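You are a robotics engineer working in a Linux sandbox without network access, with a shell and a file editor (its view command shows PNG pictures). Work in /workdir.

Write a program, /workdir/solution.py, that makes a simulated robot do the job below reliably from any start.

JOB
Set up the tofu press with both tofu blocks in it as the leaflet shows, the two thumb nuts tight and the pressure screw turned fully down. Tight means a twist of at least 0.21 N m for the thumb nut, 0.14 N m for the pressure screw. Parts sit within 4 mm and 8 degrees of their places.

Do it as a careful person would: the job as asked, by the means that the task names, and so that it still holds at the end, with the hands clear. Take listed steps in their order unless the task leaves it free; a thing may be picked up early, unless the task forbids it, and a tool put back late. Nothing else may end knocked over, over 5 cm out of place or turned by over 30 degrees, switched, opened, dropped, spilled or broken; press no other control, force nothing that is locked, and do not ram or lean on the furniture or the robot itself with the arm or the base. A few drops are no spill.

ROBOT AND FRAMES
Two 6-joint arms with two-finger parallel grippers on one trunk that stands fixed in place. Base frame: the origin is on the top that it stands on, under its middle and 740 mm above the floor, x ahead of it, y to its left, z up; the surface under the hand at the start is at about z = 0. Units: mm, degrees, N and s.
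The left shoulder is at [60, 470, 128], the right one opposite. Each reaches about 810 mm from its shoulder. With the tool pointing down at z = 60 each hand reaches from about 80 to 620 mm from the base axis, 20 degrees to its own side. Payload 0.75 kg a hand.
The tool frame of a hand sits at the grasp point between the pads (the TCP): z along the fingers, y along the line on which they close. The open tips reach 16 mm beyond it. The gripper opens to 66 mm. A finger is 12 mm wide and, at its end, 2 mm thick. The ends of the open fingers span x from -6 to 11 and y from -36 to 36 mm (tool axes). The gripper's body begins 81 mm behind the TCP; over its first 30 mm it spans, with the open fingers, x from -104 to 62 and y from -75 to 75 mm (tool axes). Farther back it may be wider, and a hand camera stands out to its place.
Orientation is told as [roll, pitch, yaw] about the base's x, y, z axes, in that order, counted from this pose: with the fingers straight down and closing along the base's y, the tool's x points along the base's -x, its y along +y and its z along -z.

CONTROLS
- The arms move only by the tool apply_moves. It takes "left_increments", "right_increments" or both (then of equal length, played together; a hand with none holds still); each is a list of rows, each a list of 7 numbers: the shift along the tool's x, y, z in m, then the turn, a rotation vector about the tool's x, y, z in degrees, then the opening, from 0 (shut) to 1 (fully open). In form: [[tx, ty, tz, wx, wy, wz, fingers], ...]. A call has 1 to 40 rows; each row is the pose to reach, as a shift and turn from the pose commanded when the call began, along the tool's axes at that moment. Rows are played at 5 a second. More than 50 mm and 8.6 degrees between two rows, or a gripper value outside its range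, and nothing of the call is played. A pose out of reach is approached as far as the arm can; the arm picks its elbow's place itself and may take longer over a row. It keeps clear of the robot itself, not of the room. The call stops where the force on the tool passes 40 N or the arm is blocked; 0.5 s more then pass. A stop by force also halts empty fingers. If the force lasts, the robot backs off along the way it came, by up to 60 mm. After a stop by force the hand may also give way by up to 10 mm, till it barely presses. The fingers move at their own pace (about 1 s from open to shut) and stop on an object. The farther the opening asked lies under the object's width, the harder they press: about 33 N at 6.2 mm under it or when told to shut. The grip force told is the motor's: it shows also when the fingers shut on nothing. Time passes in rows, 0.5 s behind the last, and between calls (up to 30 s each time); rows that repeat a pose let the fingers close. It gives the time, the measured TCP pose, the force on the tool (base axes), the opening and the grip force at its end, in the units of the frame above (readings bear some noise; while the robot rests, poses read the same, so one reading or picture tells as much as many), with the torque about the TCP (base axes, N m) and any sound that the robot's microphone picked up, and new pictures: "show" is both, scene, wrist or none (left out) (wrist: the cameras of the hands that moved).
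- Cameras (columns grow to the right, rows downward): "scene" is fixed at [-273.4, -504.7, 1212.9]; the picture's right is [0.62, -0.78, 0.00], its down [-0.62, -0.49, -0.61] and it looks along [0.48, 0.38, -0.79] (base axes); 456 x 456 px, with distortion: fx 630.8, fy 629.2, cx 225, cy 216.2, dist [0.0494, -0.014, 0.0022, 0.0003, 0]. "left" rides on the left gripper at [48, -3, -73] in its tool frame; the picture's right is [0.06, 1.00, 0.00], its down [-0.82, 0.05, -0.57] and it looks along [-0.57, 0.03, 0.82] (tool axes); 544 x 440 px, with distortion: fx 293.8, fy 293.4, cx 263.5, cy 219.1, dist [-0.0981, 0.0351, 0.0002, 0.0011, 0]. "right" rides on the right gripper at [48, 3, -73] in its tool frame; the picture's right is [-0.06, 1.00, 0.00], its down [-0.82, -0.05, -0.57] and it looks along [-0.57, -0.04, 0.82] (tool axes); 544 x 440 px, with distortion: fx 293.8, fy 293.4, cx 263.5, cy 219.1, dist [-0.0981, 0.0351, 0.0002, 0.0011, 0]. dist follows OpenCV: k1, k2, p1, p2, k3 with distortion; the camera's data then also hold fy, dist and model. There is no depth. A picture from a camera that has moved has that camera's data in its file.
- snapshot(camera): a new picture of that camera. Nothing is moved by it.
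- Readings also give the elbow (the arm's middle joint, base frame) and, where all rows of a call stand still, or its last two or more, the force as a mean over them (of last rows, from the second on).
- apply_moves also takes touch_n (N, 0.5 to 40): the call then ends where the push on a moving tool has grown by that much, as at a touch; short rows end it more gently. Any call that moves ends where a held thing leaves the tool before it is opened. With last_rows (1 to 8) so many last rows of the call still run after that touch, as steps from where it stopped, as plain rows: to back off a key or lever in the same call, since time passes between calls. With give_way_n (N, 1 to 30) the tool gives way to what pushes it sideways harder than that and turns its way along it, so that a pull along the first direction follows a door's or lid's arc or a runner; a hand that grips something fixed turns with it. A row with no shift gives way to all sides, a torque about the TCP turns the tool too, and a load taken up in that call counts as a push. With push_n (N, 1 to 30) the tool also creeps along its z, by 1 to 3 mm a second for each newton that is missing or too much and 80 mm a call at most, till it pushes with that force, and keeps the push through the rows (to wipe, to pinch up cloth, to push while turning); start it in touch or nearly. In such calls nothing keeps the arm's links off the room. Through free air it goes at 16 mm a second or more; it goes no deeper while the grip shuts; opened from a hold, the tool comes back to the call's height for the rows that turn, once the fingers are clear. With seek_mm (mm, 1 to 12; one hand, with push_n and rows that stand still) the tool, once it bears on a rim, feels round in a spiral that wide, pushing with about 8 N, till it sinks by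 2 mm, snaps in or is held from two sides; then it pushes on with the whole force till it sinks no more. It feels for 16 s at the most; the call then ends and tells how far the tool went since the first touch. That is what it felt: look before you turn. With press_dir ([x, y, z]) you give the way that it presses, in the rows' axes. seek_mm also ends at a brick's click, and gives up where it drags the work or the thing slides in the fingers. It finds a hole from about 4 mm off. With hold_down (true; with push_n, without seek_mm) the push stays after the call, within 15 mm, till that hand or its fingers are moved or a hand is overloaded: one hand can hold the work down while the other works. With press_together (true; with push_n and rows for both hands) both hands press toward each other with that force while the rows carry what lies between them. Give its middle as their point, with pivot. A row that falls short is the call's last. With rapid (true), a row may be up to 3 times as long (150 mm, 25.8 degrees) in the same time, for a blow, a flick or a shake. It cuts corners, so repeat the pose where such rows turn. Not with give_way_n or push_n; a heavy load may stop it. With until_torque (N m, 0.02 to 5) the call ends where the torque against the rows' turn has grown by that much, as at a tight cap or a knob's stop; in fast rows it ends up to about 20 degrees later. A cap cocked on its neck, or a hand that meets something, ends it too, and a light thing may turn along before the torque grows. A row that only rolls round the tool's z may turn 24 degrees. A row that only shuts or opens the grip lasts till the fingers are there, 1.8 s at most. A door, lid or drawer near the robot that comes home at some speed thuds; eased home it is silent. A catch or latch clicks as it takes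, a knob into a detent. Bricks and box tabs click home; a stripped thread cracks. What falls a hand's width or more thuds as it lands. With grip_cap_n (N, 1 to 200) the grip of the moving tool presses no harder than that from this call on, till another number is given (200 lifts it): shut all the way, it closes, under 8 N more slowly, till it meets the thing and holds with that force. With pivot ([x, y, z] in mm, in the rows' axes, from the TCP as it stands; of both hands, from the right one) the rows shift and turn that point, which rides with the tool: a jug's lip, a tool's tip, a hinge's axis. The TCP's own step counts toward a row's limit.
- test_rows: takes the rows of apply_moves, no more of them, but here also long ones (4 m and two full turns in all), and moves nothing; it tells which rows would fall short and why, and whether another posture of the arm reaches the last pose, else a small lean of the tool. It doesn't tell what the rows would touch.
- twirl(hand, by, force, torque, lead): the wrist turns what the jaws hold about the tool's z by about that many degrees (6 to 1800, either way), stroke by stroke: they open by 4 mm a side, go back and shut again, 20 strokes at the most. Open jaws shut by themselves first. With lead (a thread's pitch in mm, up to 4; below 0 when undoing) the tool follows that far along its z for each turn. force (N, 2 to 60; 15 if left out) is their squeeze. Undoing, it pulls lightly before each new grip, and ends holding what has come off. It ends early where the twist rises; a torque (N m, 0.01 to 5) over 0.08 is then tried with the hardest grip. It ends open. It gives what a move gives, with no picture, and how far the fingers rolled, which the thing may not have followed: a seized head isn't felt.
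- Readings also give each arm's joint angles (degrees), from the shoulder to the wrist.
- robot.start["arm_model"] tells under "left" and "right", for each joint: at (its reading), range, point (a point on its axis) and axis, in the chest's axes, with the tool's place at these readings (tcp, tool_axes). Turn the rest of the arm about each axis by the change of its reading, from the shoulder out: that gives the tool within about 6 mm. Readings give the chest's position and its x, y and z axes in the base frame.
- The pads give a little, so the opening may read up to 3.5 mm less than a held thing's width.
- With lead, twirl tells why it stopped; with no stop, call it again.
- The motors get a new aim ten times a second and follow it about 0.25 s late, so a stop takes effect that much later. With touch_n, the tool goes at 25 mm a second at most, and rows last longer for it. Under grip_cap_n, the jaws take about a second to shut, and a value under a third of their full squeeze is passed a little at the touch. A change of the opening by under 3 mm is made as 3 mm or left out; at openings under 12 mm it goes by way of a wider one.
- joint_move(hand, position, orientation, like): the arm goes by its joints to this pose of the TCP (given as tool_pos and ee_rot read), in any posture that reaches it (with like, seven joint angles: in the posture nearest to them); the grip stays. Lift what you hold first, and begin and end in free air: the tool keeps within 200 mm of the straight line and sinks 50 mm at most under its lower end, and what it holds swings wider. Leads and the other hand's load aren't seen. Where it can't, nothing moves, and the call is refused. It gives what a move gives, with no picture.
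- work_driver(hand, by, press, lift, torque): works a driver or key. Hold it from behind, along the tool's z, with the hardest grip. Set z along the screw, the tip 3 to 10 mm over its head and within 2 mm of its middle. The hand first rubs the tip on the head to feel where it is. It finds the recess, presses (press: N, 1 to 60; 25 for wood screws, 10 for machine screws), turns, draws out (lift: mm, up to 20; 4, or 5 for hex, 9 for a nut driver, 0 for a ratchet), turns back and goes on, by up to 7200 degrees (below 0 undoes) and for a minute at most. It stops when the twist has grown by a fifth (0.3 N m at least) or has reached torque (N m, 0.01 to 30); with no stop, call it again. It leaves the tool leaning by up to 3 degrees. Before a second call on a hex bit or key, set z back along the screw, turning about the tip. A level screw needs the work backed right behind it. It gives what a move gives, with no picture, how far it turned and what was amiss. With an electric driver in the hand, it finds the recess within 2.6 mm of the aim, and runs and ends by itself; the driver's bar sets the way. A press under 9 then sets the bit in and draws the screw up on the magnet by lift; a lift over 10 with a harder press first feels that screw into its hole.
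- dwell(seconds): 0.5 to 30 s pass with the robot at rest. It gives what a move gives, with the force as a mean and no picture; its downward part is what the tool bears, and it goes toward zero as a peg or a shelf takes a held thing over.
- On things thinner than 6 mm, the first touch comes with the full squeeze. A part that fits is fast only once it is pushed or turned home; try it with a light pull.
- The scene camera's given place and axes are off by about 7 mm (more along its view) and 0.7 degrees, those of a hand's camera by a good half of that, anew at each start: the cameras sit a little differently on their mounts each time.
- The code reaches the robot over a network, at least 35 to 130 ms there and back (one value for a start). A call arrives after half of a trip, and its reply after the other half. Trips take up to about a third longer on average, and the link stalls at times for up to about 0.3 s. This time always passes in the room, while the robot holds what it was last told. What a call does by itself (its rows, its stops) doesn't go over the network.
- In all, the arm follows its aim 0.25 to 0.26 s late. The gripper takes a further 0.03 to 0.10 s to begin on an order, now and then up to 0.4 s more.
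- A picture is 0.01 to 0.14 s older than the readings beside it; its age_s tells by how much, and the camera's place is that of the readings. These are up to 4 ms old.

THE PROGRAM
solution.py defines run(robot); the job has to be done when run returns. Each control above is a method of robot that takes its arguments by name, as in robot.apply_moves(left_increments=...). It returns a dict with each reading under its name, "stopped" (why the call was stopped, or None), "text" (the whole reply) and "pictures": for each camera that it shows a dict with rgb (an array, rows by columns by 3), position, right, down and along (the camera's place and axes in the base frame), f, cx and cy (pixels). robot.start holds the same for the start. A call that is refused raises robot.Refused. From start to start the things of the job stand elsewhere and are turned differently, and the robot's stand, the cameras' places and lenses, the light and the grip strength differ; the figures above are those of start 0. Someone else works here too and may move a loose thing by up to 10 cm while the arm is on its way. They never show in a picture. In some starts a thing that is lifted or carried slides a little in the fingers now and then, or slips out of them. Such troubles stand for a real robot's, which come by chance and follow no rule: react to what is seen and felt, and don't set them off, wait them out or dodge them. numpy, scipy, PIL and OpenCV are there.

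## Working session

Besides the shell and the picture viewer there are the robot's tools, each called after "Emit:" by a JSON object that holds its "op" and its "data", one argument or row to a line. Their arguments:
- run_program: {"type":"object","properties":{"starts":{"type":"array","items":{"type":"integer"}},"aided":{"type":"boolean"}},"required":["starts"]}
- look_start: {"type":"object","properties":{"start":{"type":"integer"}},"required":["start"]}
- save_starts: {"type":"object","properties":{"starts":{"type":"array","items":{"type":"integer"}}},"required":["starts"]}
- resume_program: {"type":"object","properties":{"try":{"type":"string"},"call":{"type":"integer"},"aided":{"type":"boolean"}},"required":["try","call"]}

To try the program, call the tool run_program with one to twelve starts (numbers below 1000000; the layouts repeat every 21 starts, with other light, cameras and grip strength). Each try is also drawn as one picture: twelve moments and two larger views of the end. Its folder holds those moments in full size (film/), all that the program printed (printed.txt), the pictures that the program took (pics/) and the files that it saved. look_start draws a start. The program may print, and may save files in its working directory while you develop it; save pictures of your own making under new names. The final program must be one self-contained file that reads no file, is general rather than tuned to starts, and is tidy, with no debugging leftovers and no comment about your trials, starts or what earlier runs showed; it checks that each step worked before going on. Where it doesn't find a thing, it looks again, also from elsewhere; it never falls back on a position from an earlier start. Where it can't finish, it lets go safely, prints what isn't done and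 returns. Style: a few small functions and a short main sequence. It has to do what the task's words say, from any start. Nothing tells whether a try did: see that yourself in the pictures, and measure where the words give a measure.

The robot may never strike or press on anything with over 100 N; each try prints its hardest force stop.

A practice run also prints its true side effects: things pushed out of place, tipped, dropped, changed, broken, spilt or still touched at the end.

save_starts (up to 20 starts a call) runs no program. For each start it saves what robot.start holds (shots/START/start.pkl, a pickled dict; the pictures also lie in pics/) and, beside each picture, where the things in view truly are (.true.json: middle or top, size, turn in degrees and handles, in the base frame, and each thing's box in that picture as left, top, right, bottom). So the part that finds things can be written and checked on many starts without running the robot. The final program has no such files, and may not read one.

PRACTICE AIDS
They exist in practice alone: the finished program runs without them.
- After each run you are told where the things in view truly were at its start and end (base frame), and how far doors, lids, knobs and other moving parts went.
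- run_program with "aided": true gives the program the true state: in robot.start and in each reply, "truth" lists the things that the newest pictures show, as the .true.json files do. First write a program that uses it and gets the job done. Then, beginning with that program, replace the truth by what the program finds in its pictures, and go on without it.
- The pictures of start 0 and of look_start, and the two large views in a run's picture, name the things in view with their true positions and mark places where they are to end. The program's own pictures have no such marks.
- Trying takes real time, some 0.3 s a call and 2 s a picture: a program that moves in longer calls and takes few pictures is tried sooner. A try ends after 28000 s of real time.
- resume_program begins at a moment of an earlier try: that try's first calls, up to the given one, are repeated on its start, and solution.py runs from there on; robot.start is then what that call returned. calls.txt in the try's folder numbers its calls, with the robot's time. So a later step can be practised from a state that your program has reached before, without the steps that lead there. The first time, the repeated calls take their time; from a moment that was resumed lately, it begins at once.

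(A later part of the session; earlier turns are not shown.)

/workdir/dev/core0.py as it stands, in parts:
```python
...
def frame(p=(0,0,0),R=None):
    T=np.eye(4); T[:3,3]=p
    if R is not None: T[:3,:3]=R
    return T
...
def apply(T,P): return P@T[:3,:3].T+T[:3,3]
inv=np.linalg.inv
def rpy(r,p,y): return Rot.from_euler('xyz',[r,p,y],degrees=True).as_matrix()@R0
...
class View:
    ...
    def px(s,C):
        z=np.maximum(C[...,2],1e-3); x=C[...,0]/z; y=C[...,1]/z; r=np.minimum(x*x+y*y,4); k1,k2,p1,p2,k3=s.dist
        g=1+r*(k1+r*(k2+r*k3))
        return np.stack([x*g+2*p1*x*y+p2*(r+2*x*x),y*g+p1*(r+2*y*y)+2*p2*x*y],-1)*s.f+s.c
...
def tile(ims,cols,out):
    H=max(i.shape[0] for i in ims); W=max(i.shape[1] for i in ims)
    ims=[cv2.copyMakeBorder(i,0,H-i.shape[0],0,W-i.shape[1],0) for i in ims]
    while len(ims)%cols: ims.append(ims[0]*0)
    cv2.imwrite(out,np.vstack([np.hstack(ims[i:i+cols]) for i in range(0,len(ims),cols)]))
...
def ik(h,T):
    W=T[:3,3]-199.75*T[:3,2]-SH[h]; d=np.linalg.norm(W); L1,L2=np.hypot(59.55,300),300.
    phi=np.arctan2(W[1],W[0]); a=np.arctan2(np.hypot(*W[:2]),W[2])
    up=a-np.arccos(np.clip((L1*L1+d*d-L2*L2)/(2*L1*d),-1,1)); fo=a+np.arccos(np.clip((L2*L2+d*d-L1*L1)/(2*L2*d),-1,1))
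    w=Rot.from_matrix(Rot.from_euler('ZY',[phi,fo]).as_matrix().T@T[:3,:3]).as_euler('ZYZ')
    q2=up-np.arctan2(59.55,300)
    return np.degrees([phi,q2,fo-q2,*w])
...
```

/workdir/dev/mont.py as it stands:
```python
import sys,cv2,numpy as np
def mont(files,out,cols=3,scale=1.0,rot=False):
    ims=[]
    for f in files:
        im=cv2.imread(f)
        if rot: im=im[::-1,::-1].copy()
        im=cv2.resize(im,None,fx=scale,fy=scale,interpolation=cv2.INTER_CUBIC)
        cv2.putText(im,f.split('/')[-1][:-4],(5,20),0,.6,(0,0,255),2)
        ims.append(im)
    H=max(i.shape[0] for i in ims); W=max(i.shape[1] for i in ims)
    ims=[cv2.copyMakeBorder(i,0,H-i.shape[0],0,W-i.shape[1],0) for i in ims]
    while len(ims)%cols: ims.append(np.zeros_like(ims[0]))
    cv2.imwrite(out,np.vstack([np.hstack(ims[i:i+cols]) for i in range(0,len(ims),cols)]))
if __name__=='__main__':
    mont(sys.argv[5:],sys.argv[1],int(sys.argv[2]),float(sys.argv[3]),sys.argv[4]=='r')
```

Emit:
{"op": "run_program", "data": {
  "starts": [0,1,2,3,4,5,6,7,8,9],
  "aided": true
}}

```text
start 0: the program ran to its end; ended at 38 s after 38 calls; force stops 0; side effects: none; picture: runs/007_start0/film.png
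truly, at the start (base frame, mm): tofu press base middle [290.0, 47.0, 71.0], turned -14.0 degrees; drip pan middle [257.0, 359.0, 14.0], turned 81.0 degrees; tofu mold middle [366.0, 327.0, 35.0], turned -90.0 degrees; tofu block middle [461.0, 372.0, 24.0], turned -90.0 degrees; tofu block middle [471.0, 295.0, 24.0], turned -139.0 degrees; pressing plate middle [263.0, -250.0, 19.0], turned -90.0 degrees; cross bar middle [333.0, -250.0, 12.0], turned -90.0 degrees; nylon washer middle [431.0, -180.0, 15.0], turned -90.0 degrees; nylon washer middle [431.0, -240.0, 15.0], turned -90.0 degrees; thumb nut middle [497.0, -170.0, 12.0], turned 57.0 degrees; thumb nut middle [385.0, -218.0, 12.0], turned 11.0 degrees; pressure screw middle [513.0, -337.0, 24.0], turned 29.0 degrees; blue prep tray middle [358.0, 317.0, 6.0], turned -90.0 degrees; beige prep tray middle [366.0, -250.0, 15.0], turned -90.0 degrees; tofu press leaflet middle [641.0, -15.0, 133.0], turned -91.0 degrees; napkin middle [322.0, 564.0, 17.0], its own corners [[263.0, 627.0, 1.0], [244.0, 487.0, 1.0], [401.0, 498.0, 1.0], [384.0, 644.0, 1.0]], 25% lying open
truly, at the end (base frame, mm): tofu press base middle [290.0, 47.0, 71.0], turned -14.0 degrees; drip pan middle [257.0, 359.0, 14.0], turned 81.0 degrees; tofu mold middle [366.0, 327.0, 35.0], turned -90.0 degrees; tofu block middle [461.0, 372.0, 24.0], turned -90.0 degrees; tofu block middle [471.0, 295.0, 24.0], turned -139.0 degrees; pressing plate middle [263.0, -250.0, 19.0], turned -90.0 degrees; cross bar middle [333.0, -250.0, 12.0], turned -90.0 degrees; nylon washer middle [431.0, -180.0, 15.0], turned -90.0 degrees; nylon washer middle [431.0, -240.0, 15.0], turned -90.0 degrees; thumb nut middle [385.0, -218.0, 12.0], turned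 11.0 degrees; pressure screw middle [513.0, -337.0, 24.0], turned 29.0 degrees; beige prep tray middle [366.0, -250.0, 15.0], turned -90.0 degrees; napkin middle [322.0, 564.0, 17.0], its own corners [[263.0, 627.0, 1.0], [244.0, 487.0, 1.0], [401.0, 498.0, 1.0], [384.0, 644.0, 1.0]], 25% lying open; blue prep tray middle [358.0, 317.0, 6.0], turned -90.0 degrees; tofu press leaflet middle [641.0, -15.0, 133.0], turned -91.0 degrees

start 1: the program ran to its end; ended at 38 s after 38 calls; force stops 0; side effects: none; picture: runs/007_start1/film.png
truly, at the start (base frame, mm): tofu press base middle [340.0, 75.0, 71.0], turned -12.0 degrees; drip pan middle [263.0, 399.0, 14.0], turned -94.0 degrees; tofu mold middle [366.0, 416.0, 35.0], turned -94.0 degrees; tofu block middle [355.0, 303.0, 24.0], turned 139.0 degrees; tofu block middle [458.0, 341.0, 24.0], turned -94.0 degrees; pressing plate middle [250.0, -147.0, 19.0], turned -78.0 degrees; cross bar middle [326.0, -201.0, 12.0], turned -89.0 degrees; nylon washer middle [423.0, -129.0, 15.0], turned -89.0 degrees; nylon washer middle [424.0, -189.0, 15.0], turned -89.0 degrees; thumb nut middle [377.0, -181.0, 12.0], turned 116.0 degrees; thumb nut middle [275.0, -237.0, 12.0], turned 100.0 degrees; pressure screw middle [386.0, -313.0, 24.0], turned -99.0 degrees; beige prep tray middle [359.0, -200.0, 15.0], turned -89.0 degrees; blue prep tray middle [358.0, 383.0, 6.0], turned -94.0 degrees; tofu press leaflet middle [643.0, 184.0, 133.0], turned -88.0 degrees
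truly, at the end (base frame, mm): tofu press base middle [340.0, 75.0, 71.0], turned -12.0 degrees; drip pan middle [263.0, 399.0, 14.0], turned -94.0 degrees; tofu mold middle [366.0, 416.0, 35.0], turned -94.0 degrees; tofu block middle [355.0, 303.0, 24.0], turned 139.0 degrees; tofu block middle [458.0, 341.0, 24.0], turned -94.0 degrees; pressing plate middle [250.0, -147.0, 19.0], turned -78.0 degrees; cross bar middle [326.0, -201.0, 12.0], turned -89.0 degrees; nylon washer middle [423.0, -129.0, 15.0], turned -89.0 degrees; nylon washer middle [424.0, -189.0, 15.0], turned -89.0 degrees; thumb nut middle [377.0, -181.0, 12.0], turned 116.0 degrees; thumb nut middle [275.0, -237.0, 12.0], turned 100.0 degrees; pressure screw middle [386.0, -313.0, 24.0], turned -99.0 degrees; beige prep tray middle [359.0, -200.0, 15.0], turned -89.0 degrees; blue prep tray middle [358.0, 383.0, 6.0], turned -94.0 degrees; napkin middle [322.0, 614.0, 17.0], its own corners [[263.0, 677.0, 1.0], [244.0, 537.0, 1.0], [401.0, 548.0, 1.0], [384.0, 694.0, 1.0]], 25% lying open

start 2: the program ran to its end; ended at 38 s after 38 calls; force stops 0; side effects: none; picture: runs/007_start2/film.png
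truly, at the start (base frame, mm): tofu press base middle [315.0, -2.0, 71.0], turned -175.0 degrees; drip pan middle [248.0, 300.0, 14.0], turned -82.0 degrees; tofu mold middle [360.0, 274.0, 35.0], turned 103.0 degrees; tofu block middle [419.0, 397.0, 24.0], turned 7.0 degrees; tofu block middle [450.0, 283.0, 24.0], turned -82.0 degrees; pressing plate middle [258.0, -239.0, 19.0], turned -93.0 degrees; cross bar middle [328.0, -243.0, 12.0], turned -93.0 degrees; nylon washer middle [429.0, -178.0, 15.0], turned -93.0 degrees; nylon washer middle [426.0, -237.0, 15.0], turned -93.0 degrees; thumb nut middle [417.0, -348.0, 12.0], turned -172.0 degrees; thumb nut middle [479.0, -240.0, 12.0], turned -93.0 degrees; pressure screw middle [472.0, -305.0, 24.0], turned -136.0 degrees; beige prep tray middle [361.0, -244.0, 15.0], turned -93.0 degrees; blue prep tray middle [343.0, 303.0, 6.0], turned -82.0 degrees; tofu press leaflet middle [650.0, 92.0, 133.0], turned -90.0 degrees
truly, at the end (base frame, mm): tofu press base middle [315.0, -2.0, 71.0], turned -175.0 degrees; drip pan middle [248.0, 300.0, 14.0], turned -82.0 degrees; tofu mold middle [360.0, 274.0, 35.0], turned 103.0 degrees; tofu block middle [419.0, 397.0, 24.0], turned 7.0 degrees; tofu block middle [450.0, 283.0, 24.0], turned -82.0 degrees; pressing plate middle [258.0, -239.0, 19.0], turned -93.0 degrees; cross bar middle [328.0, -243.0, 12.0], turned -93.0 degrees; nylon washer middle [429.0, -178.0, 15.0], turned -93.0 degrees; nylon washer middle [426.0, -237.0, 15.0], turned -93.0 degrees; thumb nut middle [417.0, -348.0, 12.0], turned -172.0 degrees; thumb nut middle [479.0, -240.0, 12.0], turned -93.0 degrees; pressure screw middle [472.0, -305.0, 24.0], turned -136.0 degrees; beige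 prep tray middle [361.0, -244.0, 15.0], turned -93.0 degrees; blue prep tray middle [343.0, 303.0, 6.0], turned -82.0 degrees; napkin middle [322.0, 564.0, 17.0], its own corners [[263.0, 627.0, 1.0], [244.0, 487.0, 1.0], [401.0, 498.0, 1.0], [384.0, 644.0, 1.0]], 25% lying open

start 3: the program ran to its end; ended at 40 s after 38 calls; force stops 0; side effects: none; picture: runs/007_start3/film.png
truly, at the start (base frame, mm): tofu press base middle [328.0, 19.0, 71.0], turned 115.0 degrees; drip pan middle [268.0, 310.0, 14.0], turned 89.0 degrees; tofu mold middle [374.0, 310.0, 35.0], turned -90.0 degrees; tofu block middle [469.0, 355.0, 24.0], turned -90.0 degrees; tofu block middle [438.0, 216.0, 24.0], turned -90.0 degrees; pressing plate middle [257.0, -286.0, 19.0], turned -93.0 degrees; cross bar middle [327.0, -290.0, 12.0], turned -93.0 degrees; nylon washer middle [429.0, -225.0, 15.0], turned -93.0 degrees; nylon washer middle [426.0, -285.0, 15.0], turned -93.0 degrees; thumb nut middle [497.0, -213.0, 12.0], turned 131.0 degrees; thumb nut middle [483.0, -382.0, 12.0], turned -6.0 degrees; pressure screw middle [517.0, -275.0, 20.0], turned -176.0 degrees; blue prep tray middle [366.0, 300.0, 6.0], turned -90.0 degrees; beige prep tray middle [360.0, -292.0, 15.0], turned -93.0 degrees; tofu press leaflet middle [648.0, -24.0, 133.0], turned -90.0 degrees
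truly, at the end (base frame, mm): tofu press base middle [328.0, 19.0, 71.0], turned 115.0 degrees; drip pan middle [268.0, 310.0, 14.0], turned 89.0 degrees; tofu mold middle [374.0, 310.0, 35.0], turned -90.0 degrees; tofu block middle [469.0, 355.0, 24.0], turned -90.0 degrees; tofu block middle [438.0, 216.0, 24.0], turned -90.0 degrees; pressing plate middle [257.0, -286.0, 19.0], turned -93.0 degrees; cross bar middle [327.0, -290.0, 12.0], turned -93.0 degrees; nylon washer middle [429.0, -225.0, 15.0], turned -93.0 degrees; nylon washer middle [426.0, -285.0, 15.0], turned -93.0 degrees; thumb nut middle [497.0, -213.0, 12.0], turned 131.0 degrees; thumb nut middle [483.0, -382.0, 12.0], turned -6.0 degrees; pressure screw middle [517.0, -275.0, 20.0], turned -176.0 degrees; beige prep tray middle [360.0, -292.0, 15.0], turned -93.0 degrees; napkin middle [322.0, 514.0, 17.0], its own corners [[263.0, 577.0, 1.0], [244.0, 437.0, 1.0], [401.0, 448.0, 1.0], [384.0, 594.0, 1.0]], 25% lying open; blue prep tray middle [366.0, 300.0, 6.0], turned -90.0 degrees; tofu press leaflet middle [648.0, -24.0, 133.0], turned -90.0 degrees

start 4: the program ran to its end; ended at 38 s after 38 calls; force stops 0; side effects: none; picture: runs/007_start4/film.png
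truly, at the start (base frame, mm): tofu press base middle [324.0, 9.0, 71.0], turned -61.0 degrees; drip pan middle [221.0, 310.0, 14.0], turned -90.0 degrees; tofu mold middle [324.0, 310.0, 35.0], turned -90.0 degrees; tofu block middle [419.0, 355.0, 24.0], turned -90.0 degrees; tofu block middle [418.0, 226.0, 24.0], turned -28.0 degrees; pressing plate middle [213.0, -300.0, 19.0], turned -90.0 degrees; cross bar middle [283.0, -300.0, 12.0], turned -90.0 degrees; nylon washer middle [381.0, -230.0, 15.0], turned -90.0 degrees; nylon washer middle [381.0, -290.0, 15.0], turned -90.0 degrees; thumb nut middle [341.0, -397.0, 12.0], turned 35.0 degrees; thumb nut middle [433.0, -253.0, 12.0], turned -44.0 degrees; pressure screw middle [437.0, -357.0, 24.0], turned 73.0 degrees; beige prep tray middle [316.0, -300.0, 15.0], turned -90.0 degrees; blue prep tray middle [316.0, 300.0, 6.0], turned -90.0 degrees; tofu press leaflet middle [587.0, 45.0, 133.0], turned -90.0 degrees
truly, at the end (base frame, mm): tofu press base middle [324.0, 9.0, 71.0], turned -61.0 degrees; drip pan middle [221.0, 310.0, 14.0], turned -90.0 degrees; tofu mold middle [324.0, 310.0, 35.0], turned -90.0 degrees; tofu block middle [419.0, 355.0, 24.0], turned -90.0 degrees; tofu block middle [418.0, 226.0, 24.0], turned -28.0 degrees; pressing plate middle [213.0, -300.0, 19.0], turned -90.0 degrees; cross bar middle [283.0, -300.0, 12.0], turned -90.0 degrees; nylon washer middle [381.0, -230.0, 15.0], turned -90.0 degrees; nylon washer middle [381.0, -290.0, 15.0], turned -90.0 degrees; thumb nut middle [341.0, -397.0, 12.0], turned 35.0 degrees; thumb nut middle [433.0, -253.0, 12.0], turned -44.0 degrees; pressure screw middle [437.0, -357.0, 24.0], turned 73.0 degrees; beige prep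 tray middle [316.0, -300.0, 15.0], turned -90.0 degrees; napkin middle [272.0, 514.0, 17.0], its own corners [[213.0, 577.0, 1.0], [194.0, 437.0, 1.0], [351.0, 448.0, 1.0], [334.0, 594.0, 1.0]], 25% lying open; blue prep tray middle [316.0, 300.0, 6.0], turned -90.0 degrees; tofu press leaflet middle [587.0, 45.0, 133.0], turned -90.0 degrees

start 5: the program ran to its end; ended at 37 s after 38 calls; force stops 0; side effects: none; picture: runs/007_start5/film.png
truly, at the start (base frame, mm): tofu press base middle [340.0, 13.0, 71.0], turned 3.0 degrees; drip pan middle [271.0, 360.0, 14.0], turned -90.0 degrees; tofu mold middle [374.0, 360.0, 35.0], turned -90.0 degrees; tofu block middle [476.0, 360.0, 24.0], turned 60.0 degrees; tofu block middle [478.0, 277.0, 24.0], turned -178.0 degrees; pressing plate middle [257.0, -237.0, 19.0], turned -94.0 degrees; cross bar middle [326.0, -242.0, 12.0], turned -94.0 degrees; nylon washer middle [429.0, -180.0, 15.0], turned -94.0 degrees; nylon washer middle [425.0, -240.0, 15.0], turned -94.0 degrees; thumb nut middle [485.0, -326.0, 12.0], turned 56.0 degrees; thumb nut middle [478.0, -244.0, 12.0], turned -94.0 degrees; pressure screw middle [264.0, -133.0, 24.0], turned 29.0 degrees; beige prep tray middle [359.0, -245.0, 15.0], turned -94.0 degrees; blue prep tray middle [366.0, 350.0, 6.0], turned -90.0 degrees; tofu press leaflet middle [649.0, 54.0, 133.0], turned -89.0 degrees
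truly, at the end (base frame, mm): tofu press base middle [340.0, 13.0, 71.0], turned 3.0 degrees; drip pan middle [271.0, 360.0, 14.0], turned -90.0 degrees; tofu mold middle [374.0, 360.0, 35.0], turned -90.0 degrees; tofu block middle [476.0, 360.0, 24.0], turned 60.0 degrees; tofu block middle [478.0, 277.0, 24.0], turned -178.0 degrees; pressing plate middle [257.0, -237.0, 19.0], turned -94.0 degrees; cross bar middle [326.0, -242.0, 12.0], turned -94.0 degrees; nylon washer middle [429.0, -180.0, 15.0], turned -94.0 degrees; nylon washer middle [425.0, -240.0, 15.0], turned -94.0 degrees; thumb nut middle [485.0, -326.0, 12.0], turned 56.0 degrees; thumb nut middle [478.0, -244.0, 12.0], turned -94.0 degrees; pressure screw middle [264.0, -133.0, 24.0], turned 29.0 degrees; beige prep tray middle [359.0, -245.0, 15.0], turned -94.0 degrees; blue prep tray middle [366.0, 350.0, 6.0], turned -90.0 degrees; napkin middle [322.0, 564.0, 17.0], its own corners [[263.0, 627.0, 1.0], [244.0, 487.0, 1.0], [401.0, 498.0, 1.0], [384.0, 644.0, 1.0]], 25% lying open

start 6: the program ran to its end; ended at 39 s after 38 calls; force stops 0; side effects: none; picture: runs/007_start6/film.png
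truly, at the start (base frame, mm): tofu press base middle [330.0, -4.0, 71.0], turned -20.0 degrees; drip pan middle [271.0, 360.0, 14.0], turned -90.0 degrees; tofu mold middle [374.0, 360.0, 35.0], turned -90.0 degrees; tofu block middle [455.0, 370.0, 24.0], turned 9.0 degrees; tofu block middle [476.0, 277.0, 24.0], turned -105.0 degrees; pressing plate middle [258.0, -254.0, 19.0], turned -88.0 degrees; cross bar middle [328.0, -251.0, 12.0], turned -88.0 degrees; nylon washer middle [422.0, -177.0, 15.0], turned -88.0 degrees; nylon washer middle [425.0, -237.0, 15.0], turned -88.0 degrees; thumb nut middle [475.0, -175.0, 12.0], turned -88.0 degrees; thumb nut middle [469.0, -254.0, 12.0], turned 92.0 degrees; pressure screw middle [563.0, -227.0, 14.0], turned 137.0 degrees; beige prep tray middle [361.0, -250.0, 15.0], turned -88.0 degrees; blue prep tray middle [366.0, 350.0, 6.0], turned -90.0 degrees; tofu press leaflet middle [636.0, 62.0, 133.0], turned -90.0 degrees
truly, at the end (base frame, mm): tofu press base middle [330.0, -4.0, 71.0], turned -20.0 degrees; drip pan middle [271.0, 360.0, 14.0], turned -90.0 degrees; tofu mold middle [374.0, 360.0, 35.0], turned -90.0 degrees; tofu block middle [455.0, 370.0, 24.0], turned 9.0 degrees; tofu block middle [476.0, 277.0, 24.0], turned -105.0 degrees; pressing plate middle [258.0, -254.0, 19.0], turned -88.0 degrees; cross bar middle [328.0, -251.0, 12.0], turned -88.0 degrees; nylon washer middle [422.0, -177.0, 15.0], turned -88.0 degrees; nylon washer middle [425.0, -237.0, 15.0], turned -88.0 degrees; thumb nut middle [475.0, -175.0, 12.0], turned -88.0 degrees; thumb nut middle [469.0, -254.0, 12.0], turned 92.0 degrees; pressure screw middle [563.0, -227.0, 14.0], turned 137.0 degrees; beige prep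 tray middle [361.0, -250.0, 15.0], turned -88.0 degrees; blue prep tray middle [366.0, 350.0, 6.0], turned -90.0 degrees; napkin middle [322.0, 564.0, 17.0], its own corners [[263.0, 627.0, 1.0], [244.0, 487.0, 1.0], [401.0, 498.0, 1.0], [384.0, 644.0, 1.0]], 25% lying open; tofu press leaflet middle [636.0, 62.0, 133.0], turned -90.0 degrees

start 7: the program ran to its end; ended at 37 s after 38 calls; force stops 0; side effects: none; picture: runs/007_start7/film.png
truly, at the start (base frame, mm): tofu press base middle [382.0, 43.0, 71.0], turned -174.0 degrees; drip pan middle [247.0, 294.0, 14.0], turned -94.0 degrees; tofu mold middle [349.0, 287.0, 35.0], turned -94.0 degrees; tofu block middle [432.0, 325.0, 24.0], turned -103.0 degrees; tofu block middle [441.0, 237.0, 24.0], turned -94.0 degrees; pressing plate middle [256.0, -310.0, 19.0], turned -91.0 degrees; cross bar middle [326.0, -311.0, 12.0], turned -91.0 degrees; nylon washer middle [425.0, -243.0, 15.0], turned -91.0 degrees; nylon washer middle [424.0, -303.0, 15.0], turned -91.0 degrees; thumb nut middle [494.0, -380.0, 12.0], turned 142.0 degrees; thumb nut middle [280.0, -209.0, 12.0], turned -1.0 degrees; pressure screw middle [379.0, -248.0, 24.0], turned -3.0 degrees; blue prep tray middle [341.0, 278.0, 6.0], turned -94.0 degrees; tofu press leaflet middle [633.0, 134.0, 133.0], turned -93.0 degrees; beige prep tray middle [359.0, -312.0, 15.0], turned -91.0 degrees
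truly, at the end (base frame, mm): tofu press base middle [382.0, 43.0, 71.0], turned -174.0 degrees; drip pan middle [247.0, 294.0, 14.0], turned -94.0 degrees; tofu mold middle [349.0, 287.0, 35.0], turned -94.0 degrees; tofu block middle [432.0, 325.0, 24.0], turned -103.0 degrees; tofu block middle [441.0, 237.0, 24.0], turned -94.0 degrees; pressing plate middle [256.0, -310.0, 19.0], turned -91.0 degrees; cross bar middle [326.0, -311.0, 12.0], turned -91.0 degrees; nylon washer middle [425.0, -243.0, 15.0], turned -91.0 degrees; nylon washer middle [424.0, -303.0, 15.0], turned -91.0 degrees; thumb nut middle [494.0, -380.0, 12.0], turned 142.0 degrees; thumb nut middle [280.0, -209.0, 12.0], turned -1.0 degrees; pressure screw middle [379.0, -248.0, 24.0], turned -3.0 degrees; beige prep tray middle [359.0, -312.0, 15.0], turned -91.0 degrees; napkin middle [322.0, 514.0, 17.0], its own corners [[263.0, 577.0, 1.0], [244.0, 437.0, 1.0], [401.0, 448.0, 1.0], [384.0, 594.0, 1.0]], 25% lying open; blue prep tray middle [341.0, 278.0, 6.0], turned -94.0 degrees

start 8: the program ran to its end; ended at 36 s after 38 calls; force stops 0; side effects: none; picture: runs/007_start8/film.png
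truly, at the start (base frame, mm): tofu press base middle [341.0, 8.0, 71.0], turned -36.0 degrees; drip pan middle [246.0, 295.0, 14.0], turned -87.0 degrees; tofu mold middle [349.0, 300.0, 35.0], turned -87.0 degrees; tofu block middle [441.0, 349.0, 24.0], turned -87.0 degrees; tofu block middle [446.0, 259.0, 24.0], turned -87.0 degrees; pressing plate middle [264.0, -259.0, 19.0], turned -120.0 degrees; cross bar middle [357.0, -308.0, 12.0], turned 85.0 degrees; nylon washer middle [424.0, -237.0, 15.0], turned -96.0 degrees; nylon washer middle [417.0, -296.0, 15.0], turned -96.0 degrees; thumb nut middle [476.0, -242.0, 12.0], turned -96.0 degrees; thumb nut middle [463.0, -398.0, 12.0], turned 111.0 degrees; pressure screw middle [262.0, -381.0, 24.0], turned -106.0 degrees; blue prep tray middle [341.0, 289.0, 6.0], turned -87.0 degrees; beige prep tray middle [351.0, -299.0, 15.0], turned -96.0 degrees; tofu press leaflet middle [644.0, -20.0, 133.0], turned -90.0 degrees; napkin middle [322.0, 514.0, 17.0], its own corners [[263.0, 577.0, 1.0], [244.0, 437.0, 1.0], [401.0, 448.0, 1.0], [384.0, 594.0, 1.0]], 25% lying open
truly, at the end (base frame, mm): tofu press base middle [341.0, 8.0, 71.0], turned -36.0 degrees; drip pan middle [246.0, 295.0, 14.0], turned -87.0 degrees; tofu mold middle [349.0, 300.0, 35.0], turned -87.0 degrees; tofu block middle [441.0, 349.0, 24.0], turned -87.0 degrees; tofu block middle [446.0, 259.0, 24.0], turned -87.0 degrees; pressing plate middle [264.0, -259.0, 19.0], turned -120.0 degrees; cross bar middle [357.0, -308.0, 12.0], turned 85.0 degrees; nylon washer middle [424.0, -237.0, 15.0], turned -96.0 degrees; nylon washer middle [417.0, -296.0, 15.0], turned -96.0 degrees; thumb nut middle [476.0, -242.0, 12.0],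 turned -96.0 degrees; thumb nut middle [463.0, -398.0, 12.0], turned 111.0 degrees; pressure screw middle [262.0, -381.0, 24.0], turned -106.0 degrees; beige prep tray middle [351.0, -299.0, 15.0], turned -96.0 degrees; napkin middle [322.0, 514.0, 17.0], its own corners [[263.0, 577.0, 1.0], [244.0, 437.0, 1.0], [401.0, 448.0, 1.0], [384.0, 594.0, 1.0]], 25% lying open; blue prep tray middle [341.0, 289.0, 6.0], turned -87.0 degrees; tofu press leaflet middle [644.0, -20.0, 133.0], turned -90.0 degrees

start 9: the program ran to its end; ended at 38 s after 38 calls; force stops 0; side effects: none; picture: runs/007_start9/film.png
truly, at the start (base frame, mm): tofu press base middle [309.0, -8.0, 71.0], turned -119.0 degrees; drip pan middle [245.0, 270.0, 14.0], turned -89.0 degrees; tofu mold middle [348.0, 271.0, 35.0], turned -89.0 degrees; tofu block middle [442.0, 335.0, 24.0], turned 55.0 degrees; tofu block middle [401.0, 173.0, 24.0], turned -88.0 degrees; pressing plate middle [261.0, -335.0, 19.0], turned -88.0 degrees; cross bar middle [331.0, -332.0, 12.0], turned -88.0 degrees; nylon washer middle [426.0, -259.0, 15.0], turned -88.0 degrees; nylon washer middle [428.0, -319.0, 15.0], turned -88.0 degrees; thumb nut middle [479.0, -257.0, 12.0], turned -88.0 degrees; thumb nut middle [488.0, -367.0, 12.0], turned 164.0 degrees; pressure screw middle [268.0, -249.0, 18.0], turned -70.0 degrees; beige prep tray middle [364.0, -331.0, 15.0], turned -88.0 degrees; blue prep tray middle [340.0, 261.0, 6.0], turned -89.0 degrees; tofu press leaflet middle [642.0, -2.0, 133.0], turned -91.0 degrees
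truly, at the end (base frame, mm): tofu press base middle [309.0, -8.0, 71.0], turned -119.0 degrees; drip pan middle [245.0, 270.0, 14.0], turned -89.0 degrees; tofu mold middle [348.0, 271.0, 35.0], turned -89.0 degrees; tofu block middle [442.0, 335.0, 24.0], turned 55.0 degrees; tofu block middle [401.0, 173.0, 24.0], turned -88.0 degrees; pressing plate middle [261.0, -335.0, 19.0], turned -88.0 degrees; cross bar middle [331.0, -332.0, 12.0], turned -88.0 degrees; nylon washer middle [426.0, -259.0, 15.0], turned -88.0 degrees; nylon washer middle [428.0, -319.0, 15.0], turned -88.0 degrees; thumb nut middle [479.0, -257.0, 12.0], turned -88.0 degrees; thumb nut middle [488.0, -367.0, 12.0], turned 164.0 degrees; pressure screw middle [268.0, -249.0, 18.0], turned -70.0 degrees; beige prep tray middle [364.0, -331.0, 15.0], turned -88.0 degrees; napkin middle [322.0, 514.0, 17.0], its own corners [[263.0, 577.0, 1.0], [244.0, 437.0, 1.0], [401.0, 448.0, 1.0], [384.0, 594.0, 1.0]], 25% lying open; blue prep tray middle [340.0, 261.0, 6.0], turned -89.0 degrees; tofu press leaflet middle [642.0, -2.0, 133.0], turned -91.0 degrees
```

```bash
cd /workdir; ls runs/007_start0 runs/007_start0/pics | head -50; python3 dev/mont.py dev/m1.png 4 0.72 n $(ls runs/007_start1/pics/*_left.png runs/007_start1/pics/*_right.png | grep -v 000_)
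```

```text
runs/007_start0:
calls.txt
film
film.png
log.pkl
pics
printed.txt
solution.py

runs/007_start0/pics:
000_left.json
000_left.png
000_right.json
000_right.png
000_scene.json
000_scene.png
004_left.json
004_left.png
008_left.json
008_left.png
011_left.json
011_left.png
015_left.json
015_left.png
018_left.json
018_left.png
022_left.json
022_left.png
027_right.json
027_right.png
030_right.json
030_right.png
034_right.json
034_right.png
037_right.json
037_right.png
041_right.json
041_right.png
044_right.json
044_right.png
```

View /workdir/dev/m1.png

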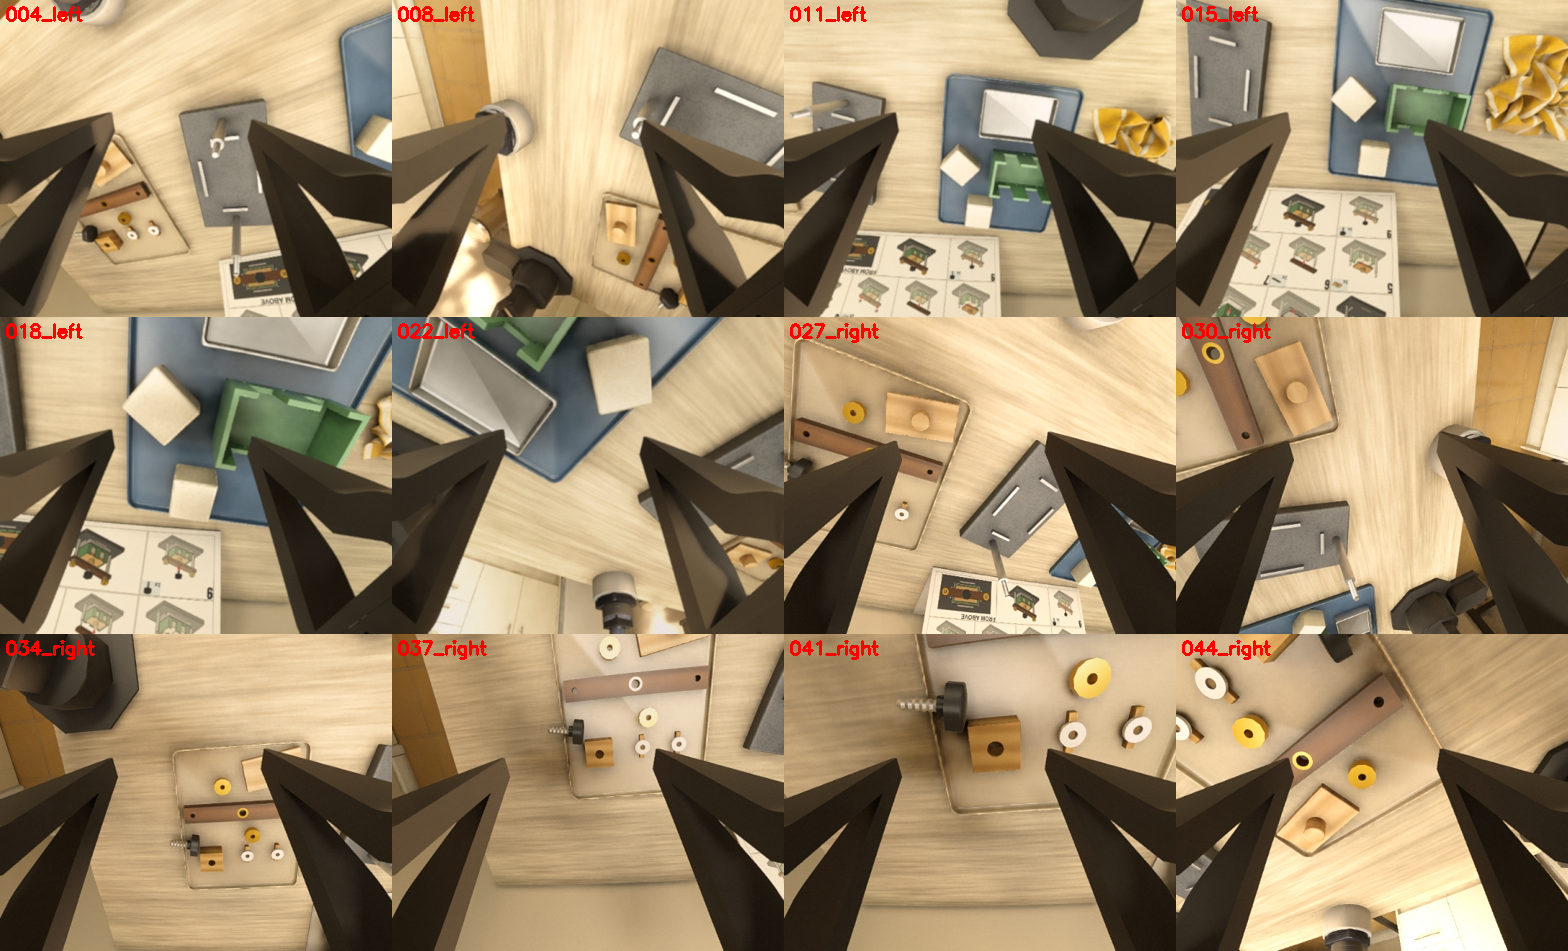

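```bash
cd /workdir; cat > dev/z1.py <<'E'
import sys; sys.path.insert(0,'dev')
from core0 import *
import glob
ims=[]
for s in range(10):
    L=pickle.load(open(f'runs/007_start{s}/log.pkl','rb'))
    for tag,rep,cmd,last in L:
        if tag.startswith('snap right'):
            v=View(rep['pictures']['right'])
            for t in rep['truth']:
                if t['name']=='pressure screw':
                    C=apply(inv(v.T),np.array(t['centre'])); uv=v.px(C)
                    if C[2]<230 and 50<uv[0]<490 and 20<uv[1]<200:
                        ims.append(cv2.resize(cv2.getRectSubPix(v.rgb[:,:,::-1].copy(),(150,150),tuple(map(float,uv))),None,fx=2.6,fy=2.6,interpolation=cv2.INTER_CUBIC))
                        if len(ims)<3: print(t)
tile(ims[:8],4,'dev/m1.png')
for s in range(20):
    st=pickle.load(open(f'shots/{s}/start.pkl','rb'))
    out=[]
    for h in('left','right'):
        T=frame(st[h+'_tool_pos'],rpy(*st[h+'_ee_rot'])); q=ik(h,T); r=np.delete(st[h+'_joint angles'],2)*([-1,1,1,-1,1,-1] if h=='left' else 1)
        out.append(abs(q-r).max())
    print(s,np.round(out,2),st['chest position'],end='; ')
print([k for k in st]); print({k:v for k,v in st['pictures']['left'].items() if k!='rgb'})
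E
python3 dev/z1.py; cat dev/p2.py | head -30
```

```text
{'name': 'pressure screw', 'centre': [386.0, -313.0, 24.0], 'size': [40.0, 40.0, 57.0], 'yaw': -99.0, 'tilt': 90, 'foot_top_z': [4.0, 44.0]}
{'name': 'pressure screw', 'centre': [437.0, -357.0, 24.0], 'size': [40.0, 40.0, 57.0], 'yaw': 73.0, 'tilt': 90, 'foot_top_z': [4.0, 44.0]}
0 [0.09 0.15] [-0.0, 0.0, 128.0]; 1 [0.1  0.05] [0.3, 0.0, 128.1]; 2 [0.17 0.12] [-0.0, -0.1, 128.0]; 3 [0.07 0.05] [-0.0, 0.1, 127.9]; 4 [0.16 0.1 ] [-0.1, -0.1, 128.1]; 5 [0.08 0.09] [-0.0, -0.2, 128.0]; 6 [0.12 0.09] [-0.1, -0.0, 128.2]; 7 [0.12 0.05] [-0.0, -0.1, 128.0]; 8 [0.08 0.09] [0.0, -0.1, 127.9]; 9 [0.11 0.09] [-0.1, 0.0, 127.9]; 10 [0.09 0.08] [-0.1, 0.0, 128.0]; 11 [0.09 0.07] [-0.2, -0.0, 128.0]; 12 [0.12 0.1 ] [0.0, 0.0, 128.0]; 13 [0.07 0.04] [-0.1, -0.1, 127.8]; 14 [0.15 0.11] [0.2, -0.0, 128.1]; 15 [0.09 0.13] [-0.2, 0.1, 128.2]; 16 [0.09 0.11] [-0.2, 0.0, 127.9]; 17 [0.11 0.07] [-0.1, 0.1, 128.0]; 18 [0.06 0.1 ] [0.0, 0.0, 127.9]; 19 [0.06 0.1 ] [-0.1, 0.1, 128.0]; ['stopped', 'text', 't', 'left_tool_pos', 'left_ee_rot', 'left_ft_force', 'left_moment', 'left_opening', 'left_grasp_force', 'left_joint angles', 'left_elbow', 'right_tool_pos', 'right_ee_rot', 'right_ft_force', 'right_moment', 'right_opening', 'right_grasp_force', 'right_joint angles', 'right_elbow', 'chest position', 'chest axes', 'pictures', 'arm_model']
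{'position': array([294.9,  82.1, 292.8]), 'right': array([-0.05,  1.  ,  0.02]), 'down': array([0.83, 0.03, 0.56]), 'along': array([ 0.56,  0.04, -0.83]), 'f': 293.8, 'cx': 263.5, 'cy': 219.1, 'fy': 293.4, 'dist': array([-0.1 ,  0.04,  0.  ,  0.  ,  0.  ]), 'model': 'radial', 'age_s': 0.084}
def run(robot):
    b=Bot(robot)
    try:
        D=rpy(0,0,0)
        b.jm('left',[250,350,250],D)
        P=np.array([300.,-100,220])
        b.jm('right',P,D)
        for i in range(3): b.show('right',b.note('dw',robot.dwell(seconds=3)),'dwell')
        for ax in (1,2):
            e=np.eye(3)[ax]
            for k in (1,2,3,4,6,8,10,8,6,4,2,0,-2,-4,-6,-8,-10,-5,0):
                b.go('right',P+k*e,D,hold=0,tag='step')
        for off in ([30,0,0],[-30,0,0],[0,30,0],[0,-30,0],[0,0,30],[0,0,-30]):
            b.go('right',P+off,D,quiet=True); b.go('right',P,D,hold=3,tag='ret')
        b.jm('right',P,D)
        b.jm('right',P+[0,0,3],D)
        # pull at the near post
        a=np.radians(-14); c=np.array([290,47.]); post=c-92*np.array([np.cos(a),np.sin(a)])
        b.go('right',[250,-300,250],D)
        b.go('left',[*post,220],D); b.snap('left')
        b.go('left',[*post,115],D,step=20); b.snap('left')
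        b.go('left',[*post,100],D,step=20)
        b.go('left',[*post,100],D,grip=0,hold=0); b.snap('left')
        for k in range(1,6):
            rep=b.go('left',[post[0]-12*k,post[1],100],D,step=4)
            if rep['stopped']: break
        b.snap('left'); b.snap('scene')
        p,R=b.cmd['left']; b.go('left',p,R,grip=1); b.go('left',p+[0,0,130],R)
    finally:
        dump()
```

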